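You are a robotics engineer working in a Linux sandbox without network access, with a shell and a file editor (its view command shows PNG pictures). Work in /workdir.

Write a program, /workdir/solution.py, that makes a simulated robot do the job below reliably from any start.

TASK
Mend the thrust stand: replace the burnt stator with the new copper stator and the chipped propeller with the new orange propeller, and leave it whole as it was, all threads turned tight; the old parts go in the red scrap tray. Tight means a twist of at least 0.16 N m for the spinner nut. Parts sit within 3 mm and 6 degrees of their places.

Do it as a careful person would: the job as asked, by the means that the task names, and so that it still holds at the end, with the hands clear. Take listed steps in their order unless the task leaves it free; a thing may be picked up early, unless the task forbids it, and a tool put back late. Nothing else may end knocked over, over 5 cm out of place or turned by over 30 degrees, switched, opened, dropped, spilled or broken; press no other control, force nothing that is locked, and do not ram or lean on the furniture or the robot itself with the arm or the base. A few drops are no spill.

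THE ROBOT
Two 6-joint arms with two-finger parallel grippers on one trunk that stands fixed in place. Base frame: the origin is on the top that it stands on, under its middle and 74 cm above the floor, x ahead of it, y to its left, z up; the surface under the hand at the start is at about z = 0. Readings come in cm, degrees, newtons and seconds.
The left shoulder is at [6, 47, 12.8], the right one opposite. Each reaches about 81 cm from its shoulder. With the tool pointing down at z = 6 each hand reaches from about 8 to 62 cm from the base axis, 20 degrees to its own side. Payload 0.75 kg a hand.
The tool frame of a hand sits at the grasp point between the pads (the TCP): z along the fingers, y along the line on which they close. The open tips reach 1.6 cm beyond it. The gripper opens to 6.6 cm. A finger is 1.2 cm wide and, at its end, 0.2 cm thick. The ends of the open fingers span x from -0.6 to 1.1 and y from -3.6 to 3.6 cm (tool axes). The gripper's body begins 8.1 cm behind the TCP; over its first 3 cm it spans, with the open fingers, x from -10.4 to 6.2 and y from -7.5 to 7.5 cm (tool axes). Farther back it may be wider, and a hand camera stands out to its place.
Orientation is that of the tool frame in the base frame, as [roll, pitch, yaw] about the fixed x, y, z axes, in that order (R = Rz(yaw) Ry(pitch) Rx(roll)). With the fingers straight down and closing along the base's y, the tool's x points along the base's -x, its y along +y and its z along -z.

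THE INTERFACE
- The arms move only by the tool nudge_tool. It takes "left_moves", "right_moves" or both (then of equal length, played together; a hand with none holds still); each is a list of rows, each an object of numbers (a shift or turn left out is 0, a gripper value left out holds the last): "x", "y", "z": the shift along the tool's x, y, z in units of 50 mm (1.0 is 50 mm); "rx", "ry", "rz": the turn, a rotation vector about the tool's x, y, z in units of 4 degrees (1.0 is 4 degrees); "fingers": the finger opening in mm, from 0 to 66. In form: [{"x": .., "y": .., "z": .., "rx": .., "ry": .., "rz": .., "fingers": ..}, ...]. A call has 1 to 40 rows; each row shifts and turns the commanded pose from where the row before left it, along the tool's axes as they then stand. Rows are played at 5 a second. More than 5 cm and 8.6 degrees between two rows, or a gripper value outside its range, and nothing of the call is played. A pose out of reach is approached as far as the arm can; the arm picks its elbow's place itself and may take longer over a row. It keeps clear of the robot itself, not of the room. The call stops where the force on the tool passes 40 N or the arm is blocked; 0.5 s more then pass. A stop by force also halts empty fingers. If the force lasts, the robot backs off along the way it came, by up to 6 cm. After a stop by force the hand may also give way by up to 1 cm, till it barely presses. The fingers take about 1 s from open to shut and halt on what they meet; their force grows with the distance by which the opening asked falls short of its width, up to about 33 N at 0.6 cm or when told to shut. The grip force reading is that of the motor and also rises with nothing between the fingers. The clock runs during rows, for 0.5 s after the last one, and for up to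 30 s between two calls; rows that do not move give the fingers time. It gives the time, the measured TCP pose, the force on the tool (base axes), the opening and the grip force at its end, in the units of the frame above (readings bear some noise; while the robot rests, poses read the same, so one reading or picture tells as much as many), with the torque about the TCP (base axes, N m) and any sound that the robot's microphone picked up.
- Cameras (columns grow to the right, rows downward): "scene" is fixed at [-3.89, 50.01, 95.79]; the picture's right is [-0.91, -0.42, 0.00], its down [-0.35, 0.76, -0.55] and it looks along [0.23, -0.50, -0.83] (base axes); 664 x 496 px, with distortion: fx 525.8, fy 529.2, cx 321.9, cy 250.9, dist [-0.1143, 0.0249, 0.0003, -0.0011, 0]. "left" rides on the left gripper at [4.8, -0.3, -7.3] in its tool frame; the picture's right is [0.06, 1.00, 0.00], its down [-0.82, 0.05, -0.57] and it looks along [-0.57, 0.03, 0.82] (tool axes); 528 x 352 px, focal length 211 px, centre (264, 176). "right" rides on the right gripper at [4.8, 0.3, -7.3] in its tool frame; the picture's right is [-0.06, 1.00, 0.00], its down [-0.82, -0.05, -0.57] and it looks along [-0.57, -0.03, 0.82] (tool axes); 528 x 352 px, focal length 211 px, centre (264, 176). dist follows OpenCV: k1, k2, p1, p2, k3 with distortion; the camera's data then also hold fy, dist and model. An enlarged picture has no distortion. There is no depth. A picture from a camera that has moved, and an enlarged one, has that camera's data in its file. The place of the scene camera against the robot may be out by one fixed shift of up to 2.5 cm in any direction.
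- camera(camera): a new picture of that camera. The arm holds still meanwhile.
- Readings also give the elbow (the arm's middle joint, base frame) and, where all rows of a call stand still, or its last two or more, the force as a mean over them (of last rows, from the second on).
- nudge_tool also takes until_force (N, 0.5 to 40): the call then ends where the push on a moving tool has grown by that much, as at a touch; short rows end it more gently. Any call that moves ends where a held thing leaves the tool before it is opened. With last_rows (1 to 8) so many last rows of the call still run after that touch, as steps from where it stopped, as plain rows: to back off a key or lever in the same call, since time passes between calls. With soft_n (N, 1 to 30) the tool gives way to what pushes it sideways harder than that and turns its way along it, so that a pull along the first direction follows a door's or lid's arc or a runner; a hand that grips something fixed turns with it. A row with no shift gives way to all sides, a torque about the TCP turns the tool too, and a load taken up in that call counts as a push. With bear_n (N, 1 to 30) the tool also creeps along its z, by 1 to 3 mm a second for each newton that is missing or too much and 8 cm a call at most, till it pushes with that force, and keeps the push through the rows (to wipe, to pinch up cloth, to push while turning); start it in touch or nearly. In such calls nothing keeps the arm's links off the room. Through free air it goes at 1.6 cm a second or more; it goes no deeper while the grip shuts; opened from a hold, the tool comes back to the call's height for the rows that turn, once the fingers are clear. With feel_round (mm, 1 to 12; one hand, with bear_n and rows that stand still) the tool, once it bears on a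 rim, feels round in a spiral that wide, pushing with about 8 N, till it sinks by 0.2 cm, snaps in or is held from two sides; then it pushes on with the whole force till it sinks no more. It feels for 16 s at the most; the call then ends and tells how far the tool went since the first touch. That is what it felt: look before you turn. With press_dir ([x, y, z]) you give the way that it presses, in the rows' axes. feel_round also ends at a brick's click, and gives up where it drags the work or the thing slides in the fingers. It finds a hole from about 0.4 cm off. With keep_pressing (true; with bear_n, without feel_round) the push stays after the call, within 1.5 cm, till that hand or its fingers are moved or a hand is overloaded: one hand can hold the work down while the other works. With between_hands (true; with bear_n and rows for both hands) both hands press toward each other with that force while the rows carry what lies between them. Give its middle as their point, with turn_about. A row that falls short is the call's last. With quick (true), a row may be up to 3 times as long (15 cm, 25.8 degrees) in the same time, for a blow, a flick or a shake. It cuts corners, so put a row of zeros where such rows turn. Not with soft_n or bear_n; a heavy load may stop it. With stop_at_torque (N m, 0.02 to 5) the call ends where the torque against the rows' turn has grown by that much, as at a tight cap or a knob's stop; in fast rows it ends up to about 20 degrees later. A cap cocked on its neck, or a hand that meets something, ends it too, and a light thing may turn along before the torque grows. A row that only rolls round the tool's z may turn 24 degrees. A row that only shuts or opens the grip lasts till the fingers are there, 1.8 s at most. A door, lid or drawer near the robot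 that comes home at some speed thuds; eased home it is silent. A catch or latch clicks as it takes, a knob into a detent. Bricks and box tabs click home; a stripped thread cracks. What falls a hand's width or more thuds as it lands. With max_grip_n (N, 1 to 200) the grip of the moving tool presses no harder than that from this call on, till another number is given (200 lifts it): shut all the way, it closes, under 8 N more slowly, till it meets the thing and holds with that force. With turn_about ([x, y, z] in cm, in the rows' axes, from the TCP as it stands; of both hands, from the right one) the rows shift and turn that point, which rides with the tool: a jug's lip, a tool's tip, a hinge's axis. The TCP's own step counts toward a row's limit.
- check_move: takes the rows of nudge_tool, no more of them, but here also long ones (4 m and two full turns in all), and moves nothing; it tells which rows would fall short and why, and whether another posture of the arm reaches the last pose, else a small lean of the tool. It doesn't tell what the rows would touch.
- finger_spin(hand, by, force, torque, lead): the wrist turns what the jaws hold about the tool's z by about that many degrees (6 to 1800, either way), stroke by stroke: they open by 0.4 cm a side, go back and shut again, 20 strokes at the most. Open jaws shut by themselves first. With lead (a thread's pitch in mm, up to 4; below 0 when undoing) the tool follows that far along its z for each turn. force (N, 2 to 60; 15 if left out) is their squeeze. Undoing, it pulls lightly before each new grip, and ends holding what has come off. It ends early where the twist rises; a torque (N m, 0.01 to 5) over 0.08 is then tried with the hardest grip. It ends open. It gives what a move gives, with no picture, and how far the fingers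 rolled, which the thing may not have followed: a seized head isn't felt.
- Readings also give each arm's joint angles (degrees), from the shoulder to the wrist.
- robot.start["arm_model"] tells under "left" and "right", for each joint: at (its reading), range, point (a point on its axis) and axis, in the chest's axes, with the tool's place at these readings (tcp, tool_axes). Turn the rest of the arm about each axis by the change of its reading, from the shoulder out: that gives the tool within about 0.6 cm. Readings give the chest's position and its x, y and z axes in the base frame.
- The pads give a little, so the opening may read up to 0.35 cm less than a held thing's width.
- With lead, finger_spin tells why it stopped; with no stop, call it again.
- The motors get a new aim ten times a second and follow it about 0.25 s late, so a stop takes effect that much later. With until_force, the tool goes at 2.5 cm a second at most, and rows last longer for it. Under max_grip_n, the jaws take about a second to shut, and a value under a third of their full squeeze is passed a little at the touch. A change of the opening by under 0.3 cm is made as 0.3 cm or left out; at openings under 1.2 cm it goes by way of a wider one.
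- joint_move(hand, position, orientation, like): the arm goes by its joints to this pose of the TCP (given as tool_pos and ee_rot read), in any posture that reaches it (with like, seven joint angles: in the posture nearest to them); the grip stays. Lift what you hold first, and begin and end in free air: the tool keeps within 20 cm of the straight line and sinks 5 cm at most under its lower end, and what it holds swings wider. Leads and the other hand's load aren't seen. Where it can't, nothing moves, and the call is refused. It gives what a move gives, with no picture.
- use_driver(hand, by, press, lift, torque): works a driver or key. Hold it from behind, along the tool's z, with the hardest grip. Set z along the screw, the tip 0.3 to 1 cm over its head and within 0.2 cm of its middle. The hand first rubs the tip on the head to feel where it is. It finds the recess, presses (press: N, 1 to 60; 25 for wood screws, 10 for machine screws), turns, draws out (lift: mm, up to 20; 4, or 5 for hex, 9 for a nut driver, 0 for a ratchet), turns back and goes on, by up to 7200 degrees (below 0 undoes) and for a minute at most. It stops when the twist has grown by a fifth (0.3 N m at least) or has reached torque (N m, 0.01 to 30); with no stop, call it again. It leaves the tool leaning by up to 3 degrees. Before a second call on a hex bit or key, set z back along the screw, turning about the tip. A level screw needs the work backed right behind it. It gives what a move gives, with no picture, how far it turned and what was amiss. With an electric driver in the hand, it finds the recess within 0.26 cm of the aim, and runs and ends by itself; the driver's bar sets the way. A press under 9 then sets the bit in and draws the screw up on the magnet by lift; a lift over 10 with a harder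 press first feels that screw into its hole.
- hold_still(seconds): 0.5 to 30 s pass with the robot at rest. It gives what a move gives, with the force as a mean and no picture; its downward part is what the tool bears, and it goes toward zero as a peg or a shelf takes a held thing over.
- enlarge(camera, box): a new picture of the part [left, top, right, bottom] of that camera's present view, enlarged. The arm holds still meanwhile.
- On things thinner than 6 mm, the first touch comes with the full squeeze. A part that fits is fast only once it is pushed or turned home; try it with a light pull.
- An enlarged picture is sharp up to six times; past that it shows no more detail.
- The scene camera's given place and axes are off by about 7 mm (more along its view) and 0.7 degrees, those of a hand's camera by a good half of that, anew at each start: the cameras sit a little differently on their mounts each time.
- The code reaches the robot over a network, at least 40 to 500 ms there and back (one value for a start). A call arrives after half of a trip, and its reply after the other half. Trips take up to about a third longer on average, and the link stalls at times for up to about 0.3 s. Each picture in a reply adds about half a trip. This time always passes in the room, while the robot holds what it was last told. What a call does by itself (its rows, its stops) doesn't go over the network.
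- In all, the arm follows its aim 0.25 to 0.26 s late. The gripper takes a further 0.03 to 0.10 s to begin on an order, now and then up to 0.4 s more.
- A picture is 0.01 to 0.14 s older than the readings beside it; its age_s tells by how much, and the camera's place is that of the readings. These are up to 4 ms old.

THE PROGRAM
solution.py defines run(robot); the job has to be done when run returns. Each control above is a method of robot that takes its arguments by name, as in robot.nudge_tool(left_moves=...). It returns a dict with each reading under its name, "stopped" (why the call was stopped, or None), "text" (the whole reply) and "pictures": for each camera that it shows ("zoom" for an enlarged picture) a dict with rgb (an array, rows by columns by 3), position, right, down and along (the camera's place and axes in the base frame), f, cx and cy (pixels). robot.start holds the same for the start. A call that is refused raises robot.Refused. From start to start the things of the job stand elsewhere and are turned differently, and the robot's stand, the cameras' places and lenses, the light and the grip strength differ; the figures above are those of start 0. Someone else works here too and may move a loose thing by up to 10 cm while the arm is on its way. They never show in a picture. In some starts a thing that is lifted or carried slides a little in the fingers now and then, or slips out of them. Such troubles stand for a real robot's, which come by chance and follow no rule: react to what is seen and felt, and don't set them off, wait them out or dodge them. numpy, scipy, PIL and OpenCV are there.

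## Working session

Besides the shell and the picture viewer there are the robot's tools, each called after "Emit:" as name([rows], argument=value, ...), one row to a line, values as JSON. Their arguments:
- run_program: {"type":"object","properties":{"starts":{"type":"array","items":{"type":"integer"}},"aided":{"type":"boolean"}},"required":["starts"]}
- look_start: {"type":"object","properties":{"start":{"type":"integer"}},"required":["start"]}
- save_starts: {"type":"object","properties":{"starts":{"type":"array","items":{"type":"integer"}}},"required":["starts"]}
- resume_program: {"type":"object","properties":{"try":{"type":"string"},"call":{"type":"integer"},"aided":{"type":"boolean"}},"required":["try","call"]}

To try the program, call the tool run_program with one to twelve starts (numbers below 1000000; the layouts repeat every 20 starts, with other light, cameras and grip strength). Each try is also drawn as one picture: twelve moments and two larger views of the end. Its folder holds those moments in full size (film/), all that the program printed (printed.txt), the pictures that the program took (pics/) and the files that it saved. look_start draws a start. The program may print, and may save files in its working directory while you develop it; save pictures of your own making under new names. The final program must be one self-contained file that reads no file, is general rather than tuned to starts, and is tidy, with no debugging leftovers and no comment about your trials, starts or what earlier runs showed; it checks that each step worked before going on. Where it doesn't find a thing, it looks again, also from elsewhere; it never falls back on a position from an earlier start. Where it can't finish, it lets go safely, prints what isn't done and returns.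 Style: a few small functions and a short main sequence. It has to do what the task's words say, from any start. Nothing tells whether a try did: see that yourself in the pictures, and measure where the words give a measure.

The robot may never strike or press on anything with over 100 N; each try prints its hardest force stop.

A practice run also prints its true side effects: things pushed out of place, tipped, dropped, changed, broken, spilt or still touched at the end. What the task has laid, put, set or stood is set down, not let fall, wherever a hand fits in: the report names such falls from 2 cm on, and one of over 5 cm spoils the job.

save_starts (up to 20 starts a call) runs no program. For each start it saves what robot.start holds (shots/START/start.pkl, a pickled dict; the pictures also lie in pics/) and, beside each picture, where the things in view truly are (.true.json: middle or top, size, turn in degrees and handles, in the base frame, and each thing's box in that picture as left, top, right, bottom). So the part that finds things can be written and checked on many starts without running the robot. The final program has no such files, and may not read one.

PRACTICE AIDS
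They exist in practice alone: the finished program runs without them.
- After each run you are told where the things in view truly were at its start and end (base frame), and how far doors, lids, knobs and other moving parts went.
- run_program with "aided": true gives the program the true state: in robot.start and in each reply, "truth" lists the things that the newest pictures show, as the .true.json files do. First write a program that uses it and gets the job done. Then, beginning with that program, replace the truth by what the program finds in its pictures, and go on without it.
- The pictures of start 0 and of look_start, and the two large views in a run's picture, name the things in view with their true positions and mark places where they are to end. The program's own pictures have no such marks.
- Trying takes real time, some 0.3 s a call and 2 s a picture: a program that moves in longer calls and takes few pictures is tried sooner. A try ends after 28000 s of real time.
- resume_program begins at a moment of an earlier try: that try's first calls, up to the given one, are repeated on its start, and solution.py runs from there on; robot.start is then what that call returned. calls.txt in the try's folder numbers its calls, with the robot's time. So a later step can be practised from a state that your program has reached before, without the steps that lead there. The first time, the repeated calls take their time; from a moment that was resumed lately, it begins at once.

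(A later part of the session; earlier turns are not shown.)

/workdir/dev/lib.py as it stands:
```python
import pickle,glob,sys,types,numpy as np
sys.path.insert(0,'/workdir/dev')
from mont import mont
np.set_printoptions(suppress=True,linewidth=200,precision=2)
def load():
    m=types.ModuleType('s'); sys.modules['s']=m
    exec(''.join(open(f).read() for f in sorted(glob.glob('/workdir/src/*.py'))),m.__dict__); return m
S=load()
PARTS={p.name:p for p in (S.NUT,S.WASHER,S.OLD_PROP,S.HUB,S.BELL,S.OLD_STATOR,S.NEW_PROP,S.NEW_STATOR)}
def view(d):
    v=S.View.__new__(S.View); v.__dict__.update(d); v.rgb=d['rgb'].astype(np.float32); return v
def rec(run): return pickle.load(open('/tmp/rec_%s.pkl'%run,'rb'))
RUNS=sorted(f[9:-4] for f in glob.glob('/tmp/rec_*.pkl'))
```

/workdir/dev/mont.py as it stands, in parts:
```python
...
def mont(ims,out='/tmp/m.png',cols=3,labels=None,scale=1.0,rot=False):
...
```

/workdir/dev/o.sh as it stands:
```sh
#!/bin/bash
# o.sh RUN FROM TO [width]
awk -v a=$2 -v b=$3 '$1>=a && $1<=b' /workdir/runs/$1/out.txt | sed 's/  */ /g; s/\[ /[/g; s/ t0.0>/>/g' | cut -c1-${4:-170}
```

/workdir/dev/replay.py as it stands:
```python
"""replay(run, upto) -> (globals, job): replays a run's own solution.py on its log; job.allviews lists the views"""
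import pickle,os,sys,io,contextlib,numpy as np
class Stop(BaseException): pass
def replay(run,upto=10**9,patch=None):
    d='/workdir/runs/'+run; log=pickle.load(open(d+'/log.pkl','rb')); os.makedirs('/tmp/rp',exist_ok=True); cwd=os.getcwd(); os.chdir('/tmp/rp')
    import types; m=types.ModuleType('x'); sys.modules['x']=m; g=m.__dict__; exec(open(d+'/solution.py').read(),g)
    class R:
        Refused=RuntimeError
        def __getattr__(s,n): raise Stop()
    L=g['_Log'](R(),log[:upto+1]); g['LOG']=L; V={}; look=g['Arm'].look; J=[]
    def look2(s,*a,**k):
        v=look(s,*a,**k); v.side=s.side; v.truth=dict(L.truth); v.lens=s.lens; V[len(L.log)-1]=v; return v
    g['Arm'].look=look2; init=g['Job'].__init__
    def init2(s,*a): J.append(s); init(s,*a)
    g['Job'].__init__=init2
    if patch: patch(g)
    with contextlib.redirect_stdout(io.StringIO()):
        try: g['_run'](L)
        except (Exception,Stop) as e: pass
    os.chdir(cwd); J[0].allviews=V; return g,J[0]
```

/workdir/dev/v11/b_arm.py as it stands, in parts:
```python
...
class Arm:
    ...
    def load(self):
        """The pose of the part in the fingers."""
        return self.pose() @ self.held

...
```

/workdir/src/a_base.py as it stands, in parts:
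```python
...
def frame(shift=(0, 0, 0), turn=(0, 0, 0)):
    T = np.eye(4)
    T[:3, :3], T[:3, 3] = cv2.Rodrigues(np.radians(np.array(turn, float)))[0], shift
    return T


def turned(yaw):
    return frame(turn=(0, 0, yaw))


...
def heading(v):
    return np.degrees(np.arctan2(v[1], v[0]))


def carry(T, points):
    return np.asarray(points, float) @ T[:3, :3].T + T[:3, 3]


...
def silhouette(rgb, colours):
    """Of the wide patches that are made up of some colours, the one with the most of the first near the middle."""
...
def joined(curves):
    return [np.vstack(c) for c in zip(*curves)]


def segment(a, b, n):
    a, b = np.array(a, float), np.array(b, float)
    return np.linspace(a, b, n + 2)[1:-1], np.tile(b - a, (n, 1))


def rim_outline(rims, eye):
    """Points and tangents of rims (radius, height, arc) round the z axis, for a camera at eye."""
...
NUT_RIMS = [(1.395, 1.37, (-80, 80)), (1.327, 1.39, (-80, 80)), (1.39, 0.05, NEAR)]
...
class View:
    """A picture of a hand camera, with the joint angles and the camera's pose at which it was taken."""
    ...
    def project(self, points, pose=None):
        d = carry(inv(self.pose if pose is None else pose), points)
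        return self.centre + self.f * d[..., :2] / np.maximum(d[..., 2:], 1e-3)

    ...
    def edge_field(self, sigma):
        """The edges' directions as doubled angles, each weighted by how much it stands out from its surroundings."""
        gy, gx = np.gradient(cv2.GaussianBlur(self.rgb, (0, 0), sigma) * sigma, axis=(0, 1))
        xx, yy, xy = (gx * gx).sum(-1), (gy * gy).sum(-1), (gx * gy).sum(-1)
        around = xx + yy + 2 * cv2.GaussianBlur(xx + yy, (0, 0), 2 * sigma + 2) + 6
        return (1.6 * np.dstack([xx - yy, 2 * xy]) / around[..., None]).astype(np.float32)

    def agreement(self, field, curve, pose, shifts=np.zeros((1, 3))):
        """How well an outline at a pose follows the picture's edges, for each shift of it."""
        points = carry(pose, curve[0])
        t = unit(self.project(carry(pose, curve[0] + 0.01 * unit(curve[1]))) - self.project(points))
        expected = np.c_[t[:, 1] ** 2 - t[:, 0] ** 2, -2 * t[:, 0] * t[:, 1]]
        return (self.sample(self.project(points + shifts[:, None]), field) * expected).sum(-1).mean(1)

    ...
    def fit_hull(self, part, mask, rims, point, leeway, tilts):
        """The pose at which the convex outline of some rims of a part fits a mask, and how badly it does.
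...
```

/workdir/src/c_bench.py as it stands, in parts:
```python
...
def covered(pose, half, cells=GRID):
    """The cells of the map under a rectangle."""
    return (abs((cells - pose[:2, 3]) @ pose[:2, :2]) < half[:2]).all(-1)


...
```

View /tmp/m.png

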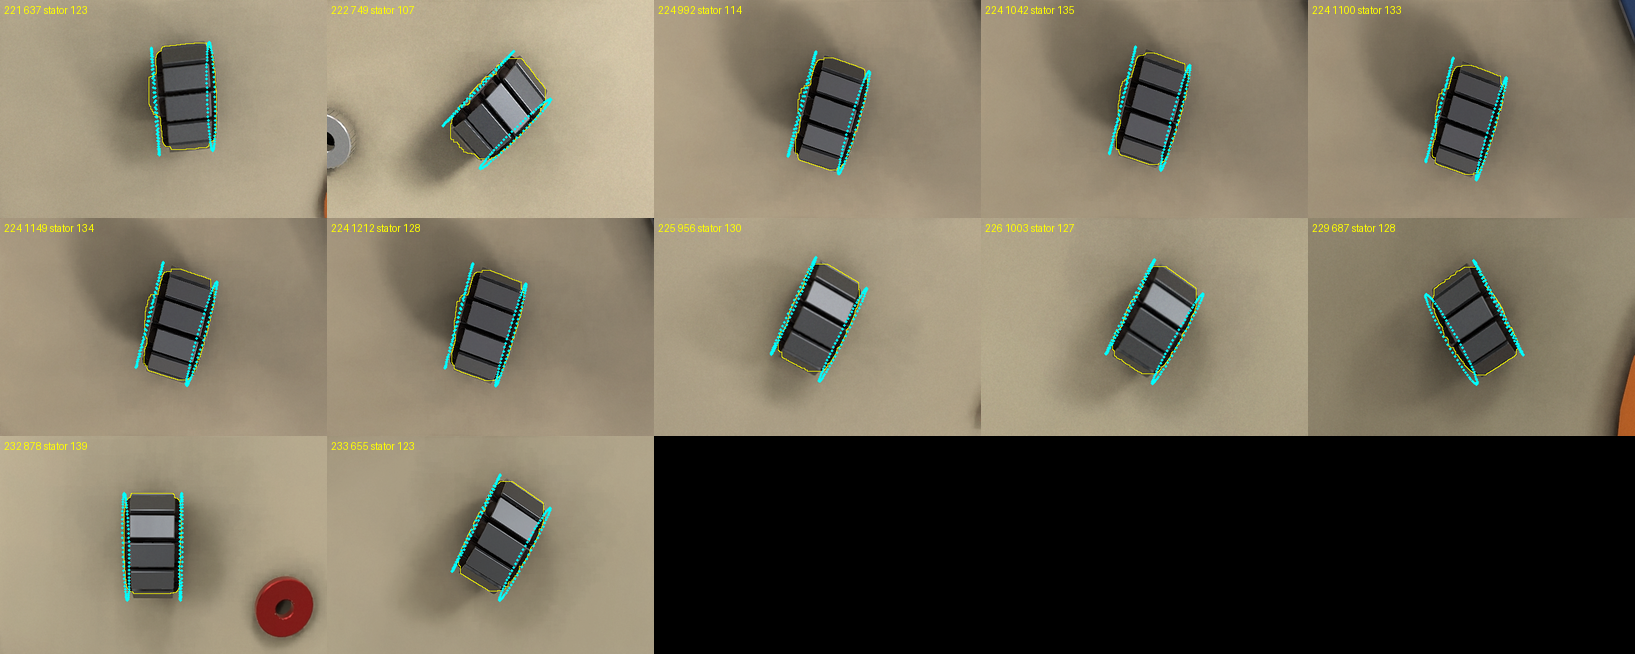

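```bash
cd /workdir && export OMP_NUM_THREADS=1 OPENBLAS_NUM_THREADS=1; cat > dev/t_side3.py <<'EOF'
import sys; sys.path.insert(0,'/workdir/dev')
from t_side import *
if __name__=='__main__':
    with Pool(2) as p:
        C=sum(p.map(cases,sys.argv[1:]),[]); C=[c for c in C if 'nut' not in c[2]]; R=p.map(fit,C)
    T=sorted([r for r in R if r[0]],key=lambda r:-r[1]); F=sorted([r for r in R if not r[0]],key=lambda r:r[1])
    for r in T[:12]: print('TRUE ',r[2],r[3])
    for r in F[:16]: print('FALSE ',r[2],r[3])
    show=T[:5]+F[:15]; mont([r[4] for r in show],'/tmp/m.png',5,[r[2] for r in show],0.55)
EOF
python3 dev/t_side3.py $(cd runs; ls -d 051_*); dev/o.sh 051_start224 990 1070 170 | grep -v -E "roll|free_spot|still_free|sightings|> find" | head -30
```

```text
TRUE  222 467 washer 303 [-0.82 -0.92  0.01] tilt 87 dir -164 | tilt 90 yaw 105.0
TRUE  222 400 washer 302 [-0.75 -0.85  0.02] tilt 86 dir -158 | tilt 90 yaw 105.0
TRUE  222 325 washer 299 [-0.77 -0.87  0.02] tilt 87 dir -159 | tilt 90 yaw 105.0
TRUE  232 729 hub 182 [-0.94 -0.52  0.05] tilt 85 dir -84 | tilt 90 yaw 0.0
TRUE  222 590 hub 174 [-0.85 -0.07  0.04] tilt 94 dir -140 | tilt 90 yaw 134.0
TRUE  221 493 hub 159 [-0.15  0.14  0.03] tilt 87 dir 17 | tilt 90 yaw -75.0
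TRUE  220 732 hub 145 [0.98 0.16 0.05] tilt 85 dir 17 | tilt 90 yaw -75.0
TRUE  237 535 stator 143 [-0.01 -0.46 -0.1 ] tilt 90 dir -42 | tilt 90 yaw -133.0
TRUE  233 499 hub 143 [0.62 0.04 0.05] tilt 84 dir -99 | tilt 90 yaw -15.0
TRUE  232 878 stator 139 [-1.16 -0.35 -0.08] tilt 90 dir -164 | tilt 90 yaw 106.0
TRUE  225 805 hub 138 [-1.1   0.16  0.  ] tilt 90 dir -41 | tilt 90 yaw 41.0
TRUE  224 1042 stator 135 [ 0.72 -0.64  0.  ] tilt 90 dir -50 | tilt 90 yaw -139.0
FALSE  227 800 stator 88 [-21.36  -6.65  -6.52] tilt 175 dir 78 | tilt 0 yaw -90.0
FALSE  227 624 stator 89 [-21.3   -6.61  -6.41] tilt 172 dir 58 | tilt 0 yaw -90.0
FALSE  227 692 stator 92 [-21.31  -6.65  -6.41] tilt 172 dir 56 | tilt 0 yaw -90.0
FALSE  227 885 stator 93 [-21.57  -6.31  -5.8 ] tilt 90 dir 166 | tilt 0 yaw -90.0
FALSE  227 765 stator 94 [-21.37  -6.62  -6.52] tilt 175 dir 80 | tilt 0 yaw -90.0
FALSE  227 656 stator 98 [-21.38  -6.6   -6.46] tilt 173 dir 63 | tilt 0 yaw -90.0
FALSE  227 588 stator 105 [-21.44  -6.56  -6.54] tilt 176 dir 103 | tilt 0 yaw -90.0
FALSE  227 730 stator 108 [-21.39  -6.6   -6.47] tilt 174 dir 62 | tilt 0 yaw -90.0
FALSE  227 836 stator 110 [-21.42  -6.56  -6.49] tilt 174 dir 75 | tilt 0 yaw -90.0
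FALSE  220 872 stator 125 [ 13.04 -23.71  -5.71] tilt 95 dir -110 | tilt 0 yaw -90.0
FALSE  227 449 hub 129 [  0.59 -18.19  -9.56] tilt 94 dir -96 | tilt 0 yaw -90.0
FALSE  223 619 stator 134 [-2.44 26.35 -5.77] tilt 89 dir -105 | tilt 0 yaw -90.0
FALSE  222 412 washer 1698 [31.05 23.7  -0.04] tilt 141 dir -91 | tilt 90 yaw 105.0
FALSE  222 289 washer 1704 [32.46 23.61 -0.08] tilt 143 dir -93 | tilt 90 yaw 105.0
FALSE  224 470 washer 1845 [20.2  70.7   0.08] tilt 132 dir 107 | tilt 90 yaw -4.0
FALSE  222 430 washer 1950 [32.08 23.43 -0.06] tilt 142 dir -94 | tilt 90 yaw 105.0
 990 inspect burnt stator <[25.00 -13.00 0.00] 0.0> 1.600 -> None score 0.19 truth [24.10 -11.90 0.90] yaw -138.0 tilt 90
 991 inspect burnt stator <[25.00 -13.00 0.00] 0.0> 3.000 -> None score 0.17 truth [24.10 -11.90 0.90] yaw -138.0 tilt 90
 992 tumbled burnt stator <[25.00 -13.00 0.00] 0.0> -> <[24.08 -11.67 2.00] -50.6 t90.0> misfit 114 mid [24.85 -12.59 2.00] truth [24.1, -11.9, 2.1] yaw -138.0 tilt 90
 992 > set_right burnt stator t=
 992 plan burnt stator <[24.08 -11.67 2.00] -50.6 t90.0> (left, right) -> (right, <[-0.97 0.00 1.66] 180.0 t65.0>) 
 997 inspect burnt stator <[24.08 -11.67 2.00] -50.6 t90.0> 1.200 -> <[23.98 -11.74 2.12] -50.4 t89.8> score 0.67 truth [24.10 -11.90 0.90] yaw -138.0 tilt 90
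 999 inspect burnt stator <[23.98 -11.74 2.12] -50.4 t89.8> 0.500 -> <[23.98 -11.74 2.08] -50.2 t89.5> score 0.58 truth [24.10 -11.90 0.90] yaw -138.0 tilt 90
1000 settle <[25.04 -13.01 3.06] 130.1 t24.5> -> None miss [0.05 0.01 -0.07] tilt 0.4 F [1.6, -0.4, 3.1]
1001 shut_on burnt stator -> None at <[24.78 -12.72 1.33] 130.5 t24.5> gap 4.05 F [-1.5, -2.7, 6.2] M -0.03
1003 inspect burnt stator <[24.02 -11.85 3.79] -67.8 t88.9> 0.700 0.900 1.500 -> <[24.03 -11.80 3.81] -66.0 t88.8> score 0.64 truth [24.20 -12.00 2.60] yaw -138.0 tilt 90
1003 > stand_up t=
1010 ! settle Stuck('the right hand does not get down to its goal')
1010 ! stand_up Stuck('the right hand does not get down to its goal')
1010 ! set_right Stuck('the right hand does not get down to its goal')
1010 > set_down get t=1866.2
1018 inspect burnt stator <[24.08 -11.67 6.12] -96.9 t89.9> 0.700 0.900 1.500 -> <[24.07 -11.66 6.08] -53.1 t87.8> score 0.65 truth [24.20 -11.90 4.90] yaw -137.0 tilt 88
1020 settle <[25.20 -13.04 2.87] 130.1 t27.3> 0.200 0.500 -> None miss [0.03 0.04 -0.00] tilt 0.3 F [0.8, 0.6, 3.4]
1023 inspect burnt stator <[24.08 -11.67 2.00] -50.6 t90.0> 1.200 -> <[24.04 -11.63 2.06] -50.6 t89.9> score 0.68 truth [24.20 -11.80 0.80] yaw -139.0 tilt 90
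1023 set_down -> True 
1040 inspect burnt stator <[25.00 -12.50 0.00] 0.0> 1.600 -> None score 0.17 truth [24.20 -11.80 0.80] yaw -139.0 tilt 90
1041 inspect burnt stator <[25.00 -12.50 0.00] 0.0> 3.000 -> None score 0.18 truth [24.20 -11.80 0.80] yaw -139.0 tilt 90
1042 tumbled burnt stator <[25.00 -12.50 0.00] 0.0> -> <[25.69 -13.36 2.01] 130.0 t90.0> misfit 135 mid [24.92 -12.44 2.01] truth [24.2, -11.8, 2.0] yaw -139.0 tilt 90
1042 > set_right burnt stator t=
1042 plan burnt stator <[25.69 -13.36 2.01] 130.0 t90.0> (left, right) -> (left, <[-0.97 0.00 1.66] 180.0 t65.0>) 
1050 inspect burnt stator <[25.69 -13.36 2.01] 130.0 t90.0> 1.200 -> <[25.52 -13.46 1.97] 129.9 t89.8> score 0.66 truth [24.20 -11.80 0.80] yaw -139.0 tilt 90
1052 inspect burnt stator <[25.52 -13.46 1.97] 129.9 t89.8> 0.500 -> <[25.52 -13.45 1.96] 129.9 t89.7> score 0.74 truth [24.20 -11.80 0.80] yaw -139.0 tilt 90
1054 settle <[24.45 -12.17 2.92] -50.2 t25.3> -> None miss [-0.06 0.01 0.03] tilt 0.4 F [-1.4, 6.5, 1.7]
1055 shut_on burnt stator -> None at <[24.70 -12.55 1.35] -50.7 t25.4> gap 3.97 F [-0.9, 8.3, 1.1] M -0.04
1057 inspect burnt stator <[25.45 -13.47 3.07] 64.7 t90.0> 0.700 0.900 1.500 -> <[25.40 -13.45 3.12] 161.0 t89.9> score 0.70 truth [24.10 -11.80 2.00] yaw -139.0 tilt 90
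1057 > stand_up t=
```

View /tmp/m.png

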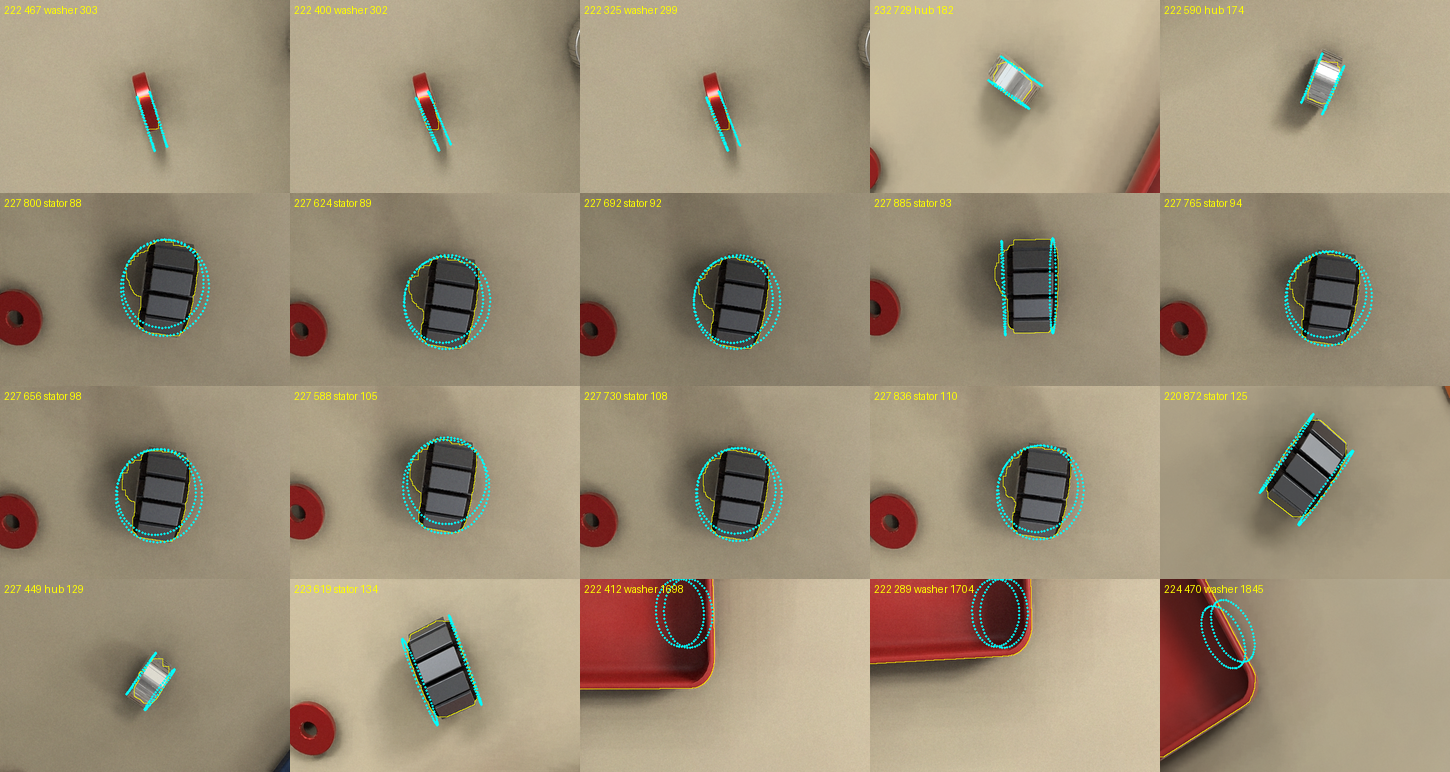

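```bash
cd /workdir && dev/o.sh 051_start224 1003 1010 200; dev/o.sh 051_start224 1057 1070 200;  dev/o.sh 051_start224 1110 1120 200; dev/o.sh 051_start224 1215 1245 200 | head -20; sed -n '1004,1013p' runs/051_start224/calls.txt | cut -c1-250; ls runs/051_start224 runs/051_start224/film; python3 - <<'EOF'
import pickle
L=pickle.load(open('runs/051_start224/log.pkl','rb'))
for k in range(1003,1012):
    e=L[k]; r=e[2]; print(k,e[0],r.get('right_tool_pos'),r.get('right_ee_rot'),r.get('right_force'),r.get('right_joint angles'),r.get('stopped'))
for t in L[0][2]['truth']: print(t['name'],t.get('centre'),t.get('size'),t.get('yaw'))
EOF
```

```text
1003 inspect burnt stator <[24.02 -11.85 3.79] -67.8 t88.9> 0.700 0.900 1.500 -> <[24.03 -11.80 3.81] -66.0 t88.8> score 0.64 truth [24.20 -12.00 2.60] yaw -138.0 tilt 90
1003 > stand_up t=
1003 free_spot burnt stator -> <[24.50 -12.00 0.00] 0.0> 
1010 ! settle Stuck('the right hand does not get down to its goal')
1010 ! stand_up Stuck('the right hand does not get down to its goal')
1010 ! set_right Stuck('the right hand does not get down to its goal')
1010 > set_down get t=1866.2
1057 inspect burnt stator <[25.45 -13.47 3.07] 64.7 t90.0> 0.700 0.900 1.500 -> <[25.40 -13.45 3.12] 161.0 t89.9> score 0.70 truth [24.10 -11.80 2.00] yaw -139.0 tilt 90
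1057 > stand_up t=
1057 free_spot burnt stator -> <[26.50 -1.50 0.00] 0.0> 
1068 ! settle Stuck('the left hand does not get down to its goal')
1068 ! stand_up Stuck('the left hand does not get down to its goal')
1068 ! set_right Stuck('the left hand does not get down to its goal')
1068 > set_down get t=1981.0
1110 shut_on burnt stator -> None at <[24.84 -12.28 1.27] -49.8 t24.8> gap 3.97 F [0.0, -1.5, -0.1] M 0.03
1112 inspect burnt stator <[25.75 -13.11 3.86] 47.2 t89.9> 0.700 0.900 1.500 -> <[25.67 -13.11 3.91] -159.1 t89.8> score 0.72 truth [24.40 -11.50 2.70] yaw -138.0 tilt 90
1112 > stand_up t=
1112 free_spot burnt stator -> <[24.50 -12.00 0.00] 0.0> 
1118 ! settle Stuck('the right hand does not get down to its goal')
1118 ! stand_up Stuck('the right hand does not get down to its goal')
1118 ! set_right Stuck('the right hand does not get down to its goal')
1118 > set_down get t=2084.8
1217 inspect burnt stator <[26.02 -13.07 2.00] 130.1 t90.0> 1.200 -> None score 0.17 truth [24.60 -11.50 0.80] yaw -139.0 tilt 90
1219 inspect burnt stator <[26.02 -13.07 2.00] 130.1 t90.0> 0.500 -> None score 0.17 truth [24.60 -11.50 0.80] yaw -139.0 tilt 90
1221 settle <[24.65 -11.45 2.76] 130.1 t25.0> -> None miss [-0.07 -0.03 -0.06] tilt 0.5 F [-0.3, -0.7, 2.4]
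1222 shut_on burnt stator -> None at <[25.16 -12.16 1.27] 129.6 t24.9> gap 3.97 F [-0.2, 2.6, 8.4] M -0.09
1224 inspect burnt stator <[25.91 -13.03 3.62] 156.8 t89.7> 0.700 0.900 1.500 -> None score 0.17 truth [24.50 -11.50 2.40] yaw -136.0 tilt 87
1225 inspect burnt stator <[25.90 -13.04 3.61] 162.6 t89.6> 1.400 0.900 1.500 -> None score 0.17 truth [24.50 -11.40 2.40] yaw -136.0 tilt 87
1225 > stand_up t=
1225 free_spot burnt stator -> <[24.50 -12.00 0.00] 0.0> 
1230 settle <[24.36 -11.93 3.35] -0.7 t35.0> 0.200 0.500 -> None miss [-0.05 -0.09 -0.19] tilt 0.2 F [-0.5, -1.5, 2.3]
1232 > find_again burnt stator t=2308.6
1244 > find burnt stator (view, view, view) t=
1244 sightings burnt stator (view, view, view) <[25.09 -11.91 0.00] 0.0> -> [12] 
1004 1849.8 s nudge_tool
1005 1852.0 s nudge_tool
1006 1855.9 s nudge_tool
1007 1858.1 s nudge_tool
1008 1860.2 s nudge_tool
1009 1862.6 s nudge_tool
1010 1866.2 s nudge_tool
1011 1868.7 s nudge_tool
1012 1871.0 s nudge_tool
1013 1875.2 s nudge_tool
runs/051_start224:
calls.txt
film
film.png
log.pkl
out.txt
pics
printed.txt
solution.py

runs/051_start224/film:
00_0s.png
01_49s.png
02_136s.png
03_224s.png
04_354s.png
05_668s.png
06_825s.png
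07_1128s.png
08_1390s.png
09_1725s.png
10_2361s.png
11_2601s.png
1003 enlarge None None None None None
1004 nudge_tool [24.45, -12.22, 20.39] [-179.8, 27.0, -49.0] [1.0, 0.9, -5.3] [48.9, 2.7, 0.0, 95.6, 27.2, 78.9, -86.8] None
1005 nudge_tool [24.28, -12.48, 33.13] [-179.4, 27.0, -47.6] [-5.0, -5.3, -7.2] [48.7, 4.1, 0.0, 69.2, 27.3, 101.5, -76.8] None
1006 nudge_tool [22.81, -11.4, 31.86] [-179.9, -32.0, 2.1] [1.7, 8.3, 3.9] [80.0, 0.7, 0.0, 77.6, -31.3, 93.5, -106.4] None
1007 nudge_tool [23.22, -11.74, 19.3] [-179.9, -32.2, 1.1] [0.6, 1.3, 1.2] [79.4, 0.7, 0.0, 101.9, -33.1, 73.0, -93.2] None
1008 nudge_tool [23.23, -12.04, 6.67] [-179.7, -32.5, -0.5] [-0.8, 1.0, 2.7] [79.5, 10.5, 0.0, 115.7, -40.4, 54.7, -75.9] None
1009 nudge_tool [23.49, -11.74, 4.2] [-179.3, -32.8, 0.4] [-1.9, -8.6, 29.2] [79.2, 13.6, 0.0, 117.1, -43.4, 50.4, -72.6] None
1010 nudge_tool [23.52, -11.47, 4.25] [-178.8, -33.0, 1.1] [0.2, 0.0, 1.7] [79.2, 13.5, 0.0, 117.3, -44.1, 49.6, -72.8] stopped in row 15 (right hand): the force on the tool passed its limit at 42 N (the readings are from after the stop); the commanded pose is now the measured one
1011 nudge_tool [23.13, -11.28, 18.62] [-178.8, -32.3, 2.4] [0.1, -0.9, -5.9] [79.5, 0.7, 0.0, 103.2, -33.3, 70.2, -93.4] None
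new copper stator [22.1, -26.0, 1.2] [4.2, 4.2, 2.4] 6.0
motor bell [10.0, -8.0, 8.5] [5.2, 5.2, 3.3] -90.0
knurled drive hub [10.0, -8.0, 10.7] [2.4, 2.4, 1.2] -90.0
new orange propeller [-7.6, -16.7, 0.6] [22.8, 2.3, 1.1] 159.0
red prop washer [10.0, -8.0, 12.8] [2.8, 2.8, 0.7] -90.0
spinner nut [10.0, -8.0, 14.9] [2.8, 2.8, 3.4] -90.0
chipped propeller [10.0, -8.0, 11.9] [22.8, 2.3, 1.1] -90.0
thrust stand leaflet [40.9, -7.1, 13.3] [42.0, 19.3, 26.5] -91.0
red scrap tray [17.4, 22.1, 1.5] [28.0, 17.0, 3.0] -79.0
```

```bash
cd /workdir && dev/o.sh 051_start224 226 445 190 | grep -v -E "roll|still_free|sightings|> find|1.600 -> None|3.000 -> None" | head -60; python3 - <<'EOF'
import pickle
L=pickle.load(open('runs/051_start224/log.pkl','rb')); last=None
for k,e in enumerate(L):
    for t in e[2].get('truth') or []:
        if 'leaflet' in t['name'] and (t['centre'],t['yaw'])!=last: last=(t['centre'],t['yaw']); print(k,last)
EOF
```

```text
 228 tumbled spinner nut <[-7.50 -25.50 0.00] 0.0> -> <[-6.29 -25.43 1.30] 176.9 t90.0> misfit 170 mid [-7.99 -25.34 1.30] truth [-8.2, -25.3, 1.3] yaw 94.0 tilt 100
 228 > set_right spinner nut t=
 228 plan spinner nut <[-6.29 -25.43 1.30] 176.9 t90.0> (left, right) -> (right, <[-1.18 0.00 1.09] 180.0 t80.0>) 
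 232 inspect spinner nut <[-6.29 -25.43 1.30] 176.9 t90.0> 1.200 -> None score 0.27 truth [-8.20 -25.30 -0.40] yaw 94.0 tilt 100
 234 inspect spinner nut <[-6.29 -25.43 1.30] 176.9 t90.0> 0.500 -> None score 0.28 truth [-8.20 -25.30 -0.40] yaw 94.0 tilt 100
 235 settle <[-7.38 -25.38 2.48] -3.1 t10.0> -> None miss [0.03 0.05 -0.06] tilt 0.4 F [-0.5, 0.9, 2.8]
 236 shut_on spinner nut -> None at <[-7.30 -25.38 0.67] -3.2 t10.2> gap 2.57 F [-0.2, -0.1, 4.1] M 0.03
 238 inspect spinner nut <[-6.39 -25.56 3.29] 155.8 t89.2> 0.700 0.900 1.500 -> None score 0.32 truth [-8.30 -25.30 1.70] yaw 93.0 tilt 99
 239 inspect spinner nut <[-6.38 -25.58 3.29] 152.4 t89.3> 1.400 0.900 1.500 -> <[-5.70 -25.70 2.51] 148.6 t89.4> score 0.36 truth [-8.30 -25.30 1.70] yaw 93.0 tilt 99
 239 > stand_up t=
 239 free_spot spinner nut -> <[-7.50 -25.50 0.00] 0.0> 
 244 settle <[-8.81 -25.63 3.70] -179.3 t35.0> 0.200 0.500 -> None miss [0.01 -0.06 0.05] tilt 0.3 F [-2.0, 1.6, 2.2]
 263 tumbled spinner nut <[-6.00 -27.00 0.00] 0.0> -> None misfit 237 mid None truth [-6.6, -24.8, 1.2] yaw -57.0 tilt 108
 272 tumbled spinner nut <[18.50 11.50 0.00] 0.0> -> None misfit inf mid None truth [-6.6, -24.8, 1.2] yaw -57.0 tilt 108
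 278 tumbled spinner nut <[27.50 7.00 0.00] 0.0> -> None misfit inf mid None truth [-6.6, -24.8, 1.2] yaw -57.0 tilt 108
 288 tumbled spinner nut <[7.50 -20.50 0.00] 0.0> -> None misfit 1027 mid None truth [-6.6, -24.8, 1.2] yaw -57.0 tilt 108
 294 tumbled spinner nut <[13.50 -13.50 0.00] 0.0> -> None misfit 1967 mid None truth [-6.6, -24.8, 1.2] yaw -57.0 tilt 108
 299 tumbled spinner nut <[13.50 -13.00 0.00] 0.0> -> None misfit 1890 mid None truth [-6.6, -24.8, 1.2] yaw -57.0 tilt 108
 305 tumbled spinner nut <[7.50 -17.00 0.00] 0.0> -> None misfit 877 mid None truth [-6.6, -24.8, 1.2] yaw -57.0 tilt 108
 311 tumbled spinner nut <[13.00 -20.00 0.00] 0.0> -> None misfit 1006 mid None truth [-6.6, -24.8, 1.2] yaw -57.0 tilt 108
 317 tumbled spinner nut <[7.50 -19.00 0.00] 0.0> -> None misfit 492 mid None truth [-6.6, -24.8, 1.2] yaw -57.0 tilt 108
 355 tumbled spinner nut <[-6.00 -27.00 0.00] 0.0> -> <[-7.66 -25.51 1.30] 33.1 t90.0> misfit 227 mid [-6.23 -24.58 1.30] truth [-6.6, -24.8, 1.2] yaw -57.0 tilt 108
 355 > set_right spinner nut t=
 355 plan spinner nut <[-7.66 -25.51 1.30] 33.1 t90.0> (left, right) -> (right, <[-1.11 0.00 1.35] 180.0 t65.0>) 
 359 inspect spinner nut <[-7.66 -25.51 1.30] 33.1 t90.0> 1.200 -> None score 0.27 truth [-6.60 -24.80 -0.50] yaw -57.0 tilt 108
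 361 inspect spinner nut <[-7.66 -25.51 1.30] 33.1 t90.0> 0.500 -> None score 0.25 truth [-6.60 -24.80 -0.50] yaw -57.0 tilt 108
 362 settle <[-6.53 -24.77 2.42] -146.9 t25.0> -> None miss [0.02 -0.04 0.06] tilt 0.2 F [0.1, 2.5, 3.5]
 363 shut_on spinner nut -> None at <[-6.87 -25.08 0.74] -146.8 t25.2> gap 2.70 F [0.8, 1.7, 2.5] M 0.11
 365 inspect spinner nut <[-7.60 -25.41 3.21] 108.5 t89.8> 0.700 0.900 1.500 -> None score 0.24 truth [-6.80 -24.60 1.70] yaw -48.0 tilt 109
 366 inspect spinner nut <[-7.61 -25.44 3.25] 104.7 t89.8> 1.400 0.900 1.500 -> None score 0.28 truth [-6.80 -24.60 1.70] yaw -48.0 tilt 109
 366 > stand_up t=
 366 free_spot spinner nut -> <[-7.50 -25.50 0.00] 0.0> 
 367 ! stand_up Lost('the spinner nut has slipped from the fingers')
 367 ! set_right Lost('the spinner nut has slipped from the fingers')
 386 tumbled spinner nut <[18.00 8.50 0.00] 0.0> -> None misfit inf mid None truth [-7.8, -40.1, 1.7] yaw 19.0 tilt 0
 392 tumbled spinner nut <[28.00 7.00 0.00] 0.0> -> None misfit 1468 mid None truth [-7.8, -40.1, 1.7] yaw 19.0 tilt 0
 397 inspect spinner nut <[-6.50 -39.50 0.00] 0.0> 1.600 -> <[-7.63 -40.14 0.32] 0.0> score 0.40 truth [-7.80 -40.10 0.00] yaw 19.0 tilt 0
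 397 free_spot spinner nut -> <[-7.50 -25.50 0.00] 0.0> 
 397 plan spinner nut <[-7.50 -25.50 0.00] 0.0> (left, right) -> (right, <[-0.09 0.05 2.10] 150.0>) 
 400 free_spot spinner nut -> <[-7.50 -25.50 0.00] 0.0> 
 400 plan spinner nut <[-7.50 -25.50 0.00] 0.0> (left, right) -> (right, <[-0.09 0.05 2.10] 150.0>) 
 403 free_spot spinner nut -> <[-7.50 -25.50 0.00] 0.0> 
 403 plan spinner nut <[-7.50 -25.50 0.00] 0.0> (left, right) -> (right, <[-0.09 0.05 2.10] 150.0>) 
 406 free_spot spinner nut -> <[-7.50 -25.50 0.00] 0.0> 
 406 plan spinner nut <[-7.50 -25.50 0.00] 0.0> (left, right) -> (right, <[-0.10 0.00 2.10] 180.0>) 
 411 free_spot spinner nut -> <[-7.50 -25.50 0.00] 0.0> 
 411 plan spinner nut <[-7.50 -25.50 0.00] 0.0> (left, right) -> (right, <[-0.10 0.00 2.10] 180.0>) 
 414 free_spot spinner nut -> <[-7.50 -25.50 0.00] 0.0> 
 414 plan spinner nut <[-7.50 -25.50 0.00] 0.0> (left, right) -> (right, <[-0.09 0.05 2.10] 150.0>) 
 419 free_spot spinner nut -> <[-7.50 -25.50 0.00] 0.0> 
 419 plan spinner nut <[-7.50 -25.50 0.00] 0.0> (left, right) -> (right, <[-0.10 0.00 2.10] 180.0>) 
 424 ! put_aside Failed('the spinner nut cannot be brought to its place')
 424 > put_aside red prop washer t=794.6
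 424 free_spot red prop washer -> <[-7.50 -25.50 0.00] 0.0> 
 424 plan red prop washer <[-7.50 -25.50 0.00] 0.0> (left, right) -> (right, <[0.00 0.25 1.85] 90.0>) 
 432 sight_shaft red prop washer -> True score 0.57 d [-0.05 -0.04 0.00]
 438 settle <[10.67 -8.15 14.25] 88.4> -> None miss [-0.00 -0.03 0.06] tilt 0.5 F [-0.4, 1.1, -3.9]
 439 shut_on red prop washer -> None at <[10.69 -8.38 12.86] 88.8 t0.5> gap 2.67 F [0.7, 5.4, 0.8] M -0.03
 441 inspect red prop washer <[10.69 -8.22 15.05] -1.6 t0.7> 0.700 0.900 1.500 -> <[10.72 -8.22 14.88] -1.6 t0.5> score 0.72 truth [10.10 -7.90 14.95] yaw -90.0 tilt 1
 441 > set_down free_spot t=
0 ([40.9, -7.1, 13.3], -91.0)
955 ([43.2, -7.1, 13.3], -87.0)
957 ([44.8, -6.9, 13.3], -85.0)
959 ([45.0, -6.9, 13.3], -84.0)
960 ([45.1, -6.8, 13.3], -84.0)
```

```bash
cd /workdir && dev/o.sh 051_start224 940 975 190 | head -20;  python3 - <<'EOF'
import pickle
L=pickle.load(open('runs/051_start224/log.pkl','rb'))
for k in list(range(396,408))+list(range(946,962)):
    e=L[k]; r=e[2]; s='left' if 'left_moves' in e[1] else 'right'
    print(k,e[0],s,r.get(s+'_tool_pos'),r.get(s+'_ee_rot'),r.get(s+'_force'),r.get(s+'_joint angles'),(r.get('stopped') or '')[:60],'OUT' if 'out of reach' in r.get('text','') else '')
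print(L[400][2]['text'][:600])
EOF
```

```text
 940 still_free <[24.50 -12.00 0.00] 180.0> -> True 
 943 inspect burnt stator <[24.52 -11.98 4.21] 180.0 t0.3> 0.700 0.900 1.500 -> <[24.54 -11.96 4.18] 180.0 t0.5> score 0.60 truth [24.00 -11.30 4.20] yaw 91.0 tilt 1
 945 settle <[23.94 -12.01 2.58] -179.9 t10.1> 0.200 0.500 -> None miss [-0.01 -0.07 0.01] tilt 0.1 F [-2.2, -3.4, 4.4]
 948 inspect burnt stator <[24.50 -12.00 0.00] 180.0> 1.200 -> <[24.49 -12.06 0.03] 180.0> score 0.62 truth [24.00 -11.40 0.00] yaw 91.0 tilt 0
 948 set_down -> True 
 948 lay burnt stator 13.331938278761314
 956 inspect burnt stator <[24.49 -12.06 0.03] 180.0> 1.200 -> <[24.63 -12.17 -0.02] 180.0> score 0.61 truth [24.00 -11.40 0.00] yaw 91.0 tilt 0
 958 inspect burnt stator <[24.63 -12.17 -0.02] 180.0> 0.500 -> <[24.67 -12.12 0.04] 180.0> score 0.53 truth [24.00 -11.40 0.00] yaw 91.0 tilt 0
 961 settle <[25.63 -12.68 2.58] -30.0 t33.0> -> None miss [-0.02 -0.02 -0.13] tilt 0.5 F [0.9, 0.4, -2.5]
 962 shut_on burnt stator -> None at <[24.73 -12.08 1.32] -30.2 t33.0> gap 4.08 F [-0.5, 1.5, 0.0] M -0.05
 964 inspect burnt stator <[24.92 -12.01 2.00] -180.0 t0.8> 0.700 0.900 1.500 -> <[24.92 -11.85 1.87] 180.0 t5.0> score 0.57 truth [24.20 -11.30 1.90] yaw 91.0 tilt 0
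 971 settle <[25.33 -12.90 3.69] 130.9 t48.6> 0.200 0.500 -> None miss [-0.03 -0.00 -0.00] tilt 0.3 F [1.3, 1.2, 1.5]
 973 > scrap burnt stator t=1796.0
 973 > find_again burnt stator t=1796.0
396 nudge_tool right [-8.05, -39.58, 19.86] [177.8, -0.2, -30.3] [-2.8, 2.7, 3.6] [149.2, -38.6, 0.0, 128.9, 2.2, 89.9, -0.6]  
397 enlarge right None None None None  
398 nudge_tool right [-8.02, -39.66, 19.83] [177.7, -0.1, -30.0] [-4.6, 1.9, 2.5] [149.5, -38.7, 0.0, 129.0, 2.3, 89.9, -0.5]  
399 nudge_tool right [-8.35, -40.52, 11.34] [177.5, -0.9, -30.0] [0.7, 0.7, 3.6] [152.4, -35.3, 0.0, 143.7, 2.7, 72.5, 1.6]  OUT
400 nudge_tool right [-8.34, -40.53, 11.3] [177.5, -1.0, -30.0] [0.8, 0.3, 4.4] [152.5, -35.3, 0.0, 143.8, 2.7, 72.5, 1.6]  OUT
401 nudge_tool right [-8.29, -40.57, 11.24] [177.5, -1.0, -30.0] [1.3, -0.4, 3.2] [152.5, -35.3, 0.0, 143.8, 2.7, 72.4, 1.6]  
402 nudge_tool right [-8.28, -40.58, 11.23] [177.5, -1.0, -30.0] [1.1, -0.4, 3.5] [152.5, -35.3, 0.0, 143.9, 2.7, 72.4, 1.6]  OUT
403 nudge_tool right [-8.27, -40.58, 11.21] [177.5, -1.1, -30.0] [0.8, 0.1, 2.0] [152.5, -35.3, 0.0, 143.9, 2.7, 72.4, 1.6]  OUT
404 nudge_tool right [-8.26, -40.6, 11.19] [177.5, -1.1, -30.0] [0.6, 0.2, 1.4] [152.5, -35.3, 0.0, 143.9, 2.7, 72.4, 1.6]  
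405 nudge_tool right [-8.25, -40.59, 11.18] [177.5, -1.1, -30.0] [1.0, 0.5, 2.9] [152.5, -35.2, 0.0, 143.9, 2.7, 72.4, 1.6]  OUT
406 nudge_tool right [-8.25, -40.6, 11.17] [177.5, -1.1, -30.0] [1.6, 0.1, 1.7] [152.5, -35.2, 0.0, 144.0, 2.7, 72.4, 1.6]  OUT
407 nudge_tool right [-8.24, -40.6, 11.16] [177.5, -1.2, -30.0] [0.9, -0.2, 1.9] [152.5, -35.2, 0.0, 144.0, 2.7, 72.3, 1.6]  
946 nudge_tool right [23.16, -11.61, 2.39] [-177.6, -8.0, -1.1] [-0.4, -0.1, 3.8] [67.5, 15.0, 0.0, 112.0, -8.9, 48.1, -106.1]  
947 nudge_tool right [23.22, -11.49, 6.18] [-177.5, -8.0, -1.3] [-1.3, -1.0, -4.4] [67.5, 11.2, 0.0, 109.1, -8.1, 54.6, -107.1]  
948 enlarge right None None None None  
949 nudge_tool right [23.23, -11.39, 6.44] [-177.2, -8.1, -1.3] [1.1, 0.8, -3.7] [67.5, 11.0, 0.0, 108.9, -8.1, 54.8, -107.1]  
950 nudge_tool right [22.96, -11.33, 19.91] [-177.2, -7.5, 0.4] [0.2, 0.7, -5.0] [67.5, 3.2, 0.0, 92.0, -5.9, 79.2, -112.3]  
951 nudge_tool right [23.02, -11.32, 32.48] [-177.0, -7.8, 1.7] [-3.6, -6.9, -6.6] [67.5, 6.3, 0.0, 63.6, -6.1, 104.0, -116.3]  
952 nudge_tool right [24.43, -12.0, 32.91] [174.9, -34.7, 159.1] [1.5, 1.5, 4.5] [45.9, 11.8, 0.0, 62.2, 36.7, 111.3, 80.4]  
953 nudge_tool right [24.47, -12.04, 33.0] [177.8, -36.4, 153.6] [1.7, 0.7, 3.9] [45.3, 11.8, 0.0, 62.5, 38.1, 111.2, 84.9]  
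954 nudge_tool right [24.66, -11.78, 20.58] [178.0, -36.0, 151.3] [1.5, 0.5, 3.2] [45.3, 10.1, 0.0, 88.7, 35.1, 90.2, 71.9]  
955 nudge_tool right [25.0, -11.42, 7.1] [178.4, -35.7, 150.1] [-0.1, 0.0, 6.7] [45.5, 19.4, 0.0, 102.4, 37.2, 71.1, 59.3]  
956 enlarge right None None None None  
957 nudge_tool right [25.21, -11.61, 3.57] [178.2, -35.4, 150.0] [-0.7, 1.8, 5.9] [45.1, 23.0, 0.0, 104.6, 38.4, 66.3, 55.3]  
958 enlarge right None None None None  
959 nudge_tool right [25.29, -11.66, 2.95] [178.1, -35.2, 149.7] [-2.2, 0.0, 4.8] [45.1, 23.5, 0.0, 105.0, 38.6, 65.2, 54.9]  
960 nudge_tool right [25.26, -11.62, 2.74] [178.4, -35.5, 149.3] [-4.7, -2.6, 3.1] [45.0, 23.9, 0.0, 105.0, 38.9, 65.2, 55.0]  
961 nudge_tool right [25.28, -11.6, 2.9] [178.2, -35.5, 149.4] [0.9, 0.4, -2.5] [45.0, 23.7, 0.0, 104.9, 38.9, 65.2, 55.0]  
time_s: 757.3
left_tool_pos: [31.22, 39.0, 25.77]
left_ee_rot: [179.4, -0.9, 179.8]
left_force: [2.4, -1.6, 0.8]
left_moment: [0.07, 0.08, -0.01]
left_finger_gap: 6.59
left_grip_force: 0.0
left_joint angles: [17.8, -17.0, 0.0, 102.2, -0.3, 95.9, 17.5]
left_elbow: [3.12, 47.89, 43.2]
right_tool_pos: [-8.34, -40.53, 11.3]
right_ee_rot: [177.5, -1.0, -30.0]
right_force: [0.8, 0.3, 4.4]
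right_moment: [-0.11, -0.24, 0.06]
right_finger_gap: 4.4
right_grip_force: 0.1
right_joint angles: [152.5, -35.3, 0.0, 143.8, 2.7, 72.5, 1.6]
right_elbow: [17.12, -52.83, 40.68]
right hand out of reach, approached 
```

```bash
cd /workdir && export OMP_NUM_THREADS=1 OPENBLAS_NUM_THREADS=1; cat > dev/t_nut.py <<'EOF'
import sys; sys.path.insert(0,'/workdir/dev')
from t_side import *
import time
from itertools import product
def side_outline(eye):
    t=np.sin(np.linspace(0.1,1.45,16)); r,z=1.327*(1-t**1.9)**0.6,1.39+2.01*t
    dome=np.c_[r,0*r,z]
    lines=[(dome,np.gradient(dome,axis=0))]*2+[S.segment((1.39,0,0),(1.39,0,1.39),N)]*len(KN)
    lines=[[S.carry(S.turned(S.heading(eye)+a),c) for c in line] for line,a in zip(lines,(-88,88,*KN))]
    return S.joined(lines+[S.rim_outline(S.NUT_RIMS[::2]+[(1.39,0,S.FAR),(0.42,0,S.ALL)]*int(eye[2]<-2),eye)])
KN=(-86,86,-50,-30,-10,10,30,50); N=6
def fit2(c):
    run,k,name,guess,pic,gains,pose,t,stand=c; part=PARTS[name]; v=S.View(pic,gains,None,pose)
    m=S.silhouette(v.rgb,part.flanks); guess=guess+[0,0,0.7*S.covered(stand,S.PLATE,guess[:2])]
    P,cost=v.fit_hull(part,m,part.hull,guess,0.1,(87,93))
    if P is None or cost>400: return None
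    t0=time.time(); mid=S.carry(P,(0,0,part.height/2)); field=v.edge_field(1.5); a=np.arange(-0.7,0.71,0.07); shifts=np.array(list(product(a,a,[0])))
    best=[]
    for yaw,tilt in product(range(0,360,10),(92,100,108)):
        T=S.frame(mid,(0,0,yaw))@S.frame(turn=(0,tilt,0))@S.frame((0,0,-1.7))
        sc=v.agreement(field,side_outline(S.carry(np.linalg.inv(T),v.pose[:3,3])),T,shifts); best.append((sc.max(),yaw,tilt,S.frame(shifts[sc.argmax()])@T))
    best.sort(key=lambda b:-b[0]); sc,yaw,tilt,T=best[0]; other=max(b[0] for b in best if abs((b[1]-yaw+180)%360-180)>35)
    im=np.clip(v.rgb,0,255).astype(np.uint8)
    for u in v.project(S.carry(T,side_outline(S.carry(np.linalg.inv(T),v.pose[:3,3]))[0])): cv2.circle(im,(int(u[0]),int(u[1])),2,(0,255,255),-1)
    u=v.project(mid).astype(int); u=np.clip(u,[110,110],np.array(im.shape[1::-1])-110)
    return '%s %d %.2f/%.2f'%(run[-3:],k,sc,other),'dyaw %.0f tilt %d/%s t %.1f'%((yaw-t['yaw']+180)%180-90,tilt,t['tilt'],time.time()-t0),im[u[1]-110:u[1]+110,u[0]-110:u[0]+110]
if __name__=='__main__':
    C=sum(map(cases,sys.argv[1:]),[]); C=[c for c in C if 'nut' in c[2] and np.linalg.norm(np.array(c[7]['centre'])[:2]-c[3][:2])<5.5]
    with Pool(2) as p: R=[r for r in p.map(fit2,C) if r]
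    for r in R: print(r[0],r[1])
    mont([r[2] for r in R],'/tmp/m.png',9,[r[0] for r in R],0.8)
EOF
time python3 dev/t_nut.py $(cd runs; ls -d 051_*)
```

```text
220 287 0.33/0.21 dyaw 21 tilt 100/100 t 1.3
220 315 0.35/0.22 dyaw 23 tilt 100/100 t 1.3
220 343 0.45/0.24 dyaw 25 tilt 100/100 t 1.4
220 381 0.35/0.19 dyaw 1 tilt 92/90 t 1.5
220 440 0.45/0.19 dyaw 0 tilt 100/100 t 1.4
220 477 0.41/0.23 dyaw 2 tilt 100/100 t 1.3
221 200 0.44/0.23 dyaw -28 tilt 100/100 t 1.3
221 226 0.41/0.20 dyaw -27 tilt 100/100 t 1.5
223 201 0.38/0.20 dyaw 29 tilt 100/100 t 1.3
223 227 0.38/0.20 dyaw 29 tilt 100/100 t 1.5
224 228 0.37/0.19 dyaw -4 tilt 100/100 t 1.5
224 263 0.32/0.24 dyaw -23 tilt 100/108 t 1.5
224 355 0.31/0.25 dyaw -23 tilt 100/108 t 1.4
225 209 0.28/0.19 dyaw -25 tilt 100/100 t 1.4
225 235 0.33/0.19 dyaw -25 tilt 108/100 t 1.4
225 261 0.43/0.23 dyaw -13 tilt 108/108 t 1.3
225 287 0.46/0.28 dyaw -16 tilt 108/108 t 1.3
225 313 0.37/0.21 dyaw 28 tilt 100/100 t 1.2
225 341 0.37/0.23 dyaw 22 tilt 108/108 t 1.3
225 412 0.41/0.26 dyaw 22 tilt 108/108 t 1.4
225 436 0.35/0.21 dyaw 22 tilt 108/108 t 1.3
225 495 0.34/0.22 dyaw 22 tilt 108/108 t 1.4
225 581 0.41/0.27 dyaw 22 tilt 108/108 t 1.3
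226 206 0.35/0.21 dyaw -5 tilt 100/100 t 1.4
226 244 0.36/0.19 dyaw -3 tilt 100/100 t 1.4
226 282 0.31/0.20 dyaw 10 tilt 92/100 t 1.4
226 316 0.35/0.20 dyaw 7 tilt 92/100 t 1.3
226 350 0.38/0.22 dyaw -2 tilt 100/100 t 1.1
226 436 0.47/0.23 dyaw -2 tilt 100/100 t 1.2
226 519 0.51/0.25 dyaw -2 tilt 100/100 t 1.4
226 594 0.49/0.21 dyaw -2 tilt 100/100 t 1.5
227 190 0.36/0.21 dyaw -3 tilt 100/100 t 1.4
229 194 0.37/0.23 dyaw 6 tilt 100/100 t 1.6
229 220 0.35/0.22 dyaw 6 tilt 100/100 t 1.4
229 247 0.35/0.24 dyaw 1 tilt 100/100 t 1.2
229 282 0.34/0.22 dyaw 8 tilt 100/100 t 1.0
229 308 0.36/0.23 dyaw 8 tilt 100/100 t 1.3
229 336 0.41/0.22 dyaw 3 tilt 100/100 t 1.5
229 363 0.32/0.23 dyaw -1 tilt 100/100 t 1.6
229 389 0.33/0.24 dyaw -1 tilt 108/100 t 1.3
229 416 0.39/0.24 dyaw 6 tilt 100/100 t 1.3
232 205 0.39/0.20 dyaw -24 tilt 100/100 t 1.2
232 244 0.37/0.24 dyaw -30 tilt 100/100 t 1.2
232 274 0.34/0.21 dyaw -31 tilt 100/100 t 1.2
232 310 0.39/0.22 dyaw -27 tilt 100/100 t 1.2
232 316 0.44/0.22 dyaw -27 tilt 100/100 t 1.1
232 346 0.39/0.22 dyaw -27 tilt 100/100 t 1.2
232 377 0.41/0.23 dyaw -27 tilt 100/100 t 1.2
232 410 0.37/0.21 dyaw -28 tilt 100/100 t 1.2
232 438 0.38/0.23 dyaw -26 tilt 100/100 t 1.4
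232 444 0.36/0.24 dyaw -26 tilt 100/100 t 1.4
232 476 0.34/0.21 dyaw -3 tilt 92/90 t 1.3
233 222 0.32/0.21 dyaw 22 tilt 100/100 t 1.1
237 200 0.33/0.20 dyaw 6 tilt 100/100 t 1.1
real	1m12.568s
user	2m12.481s
sys	0m0.903s
```

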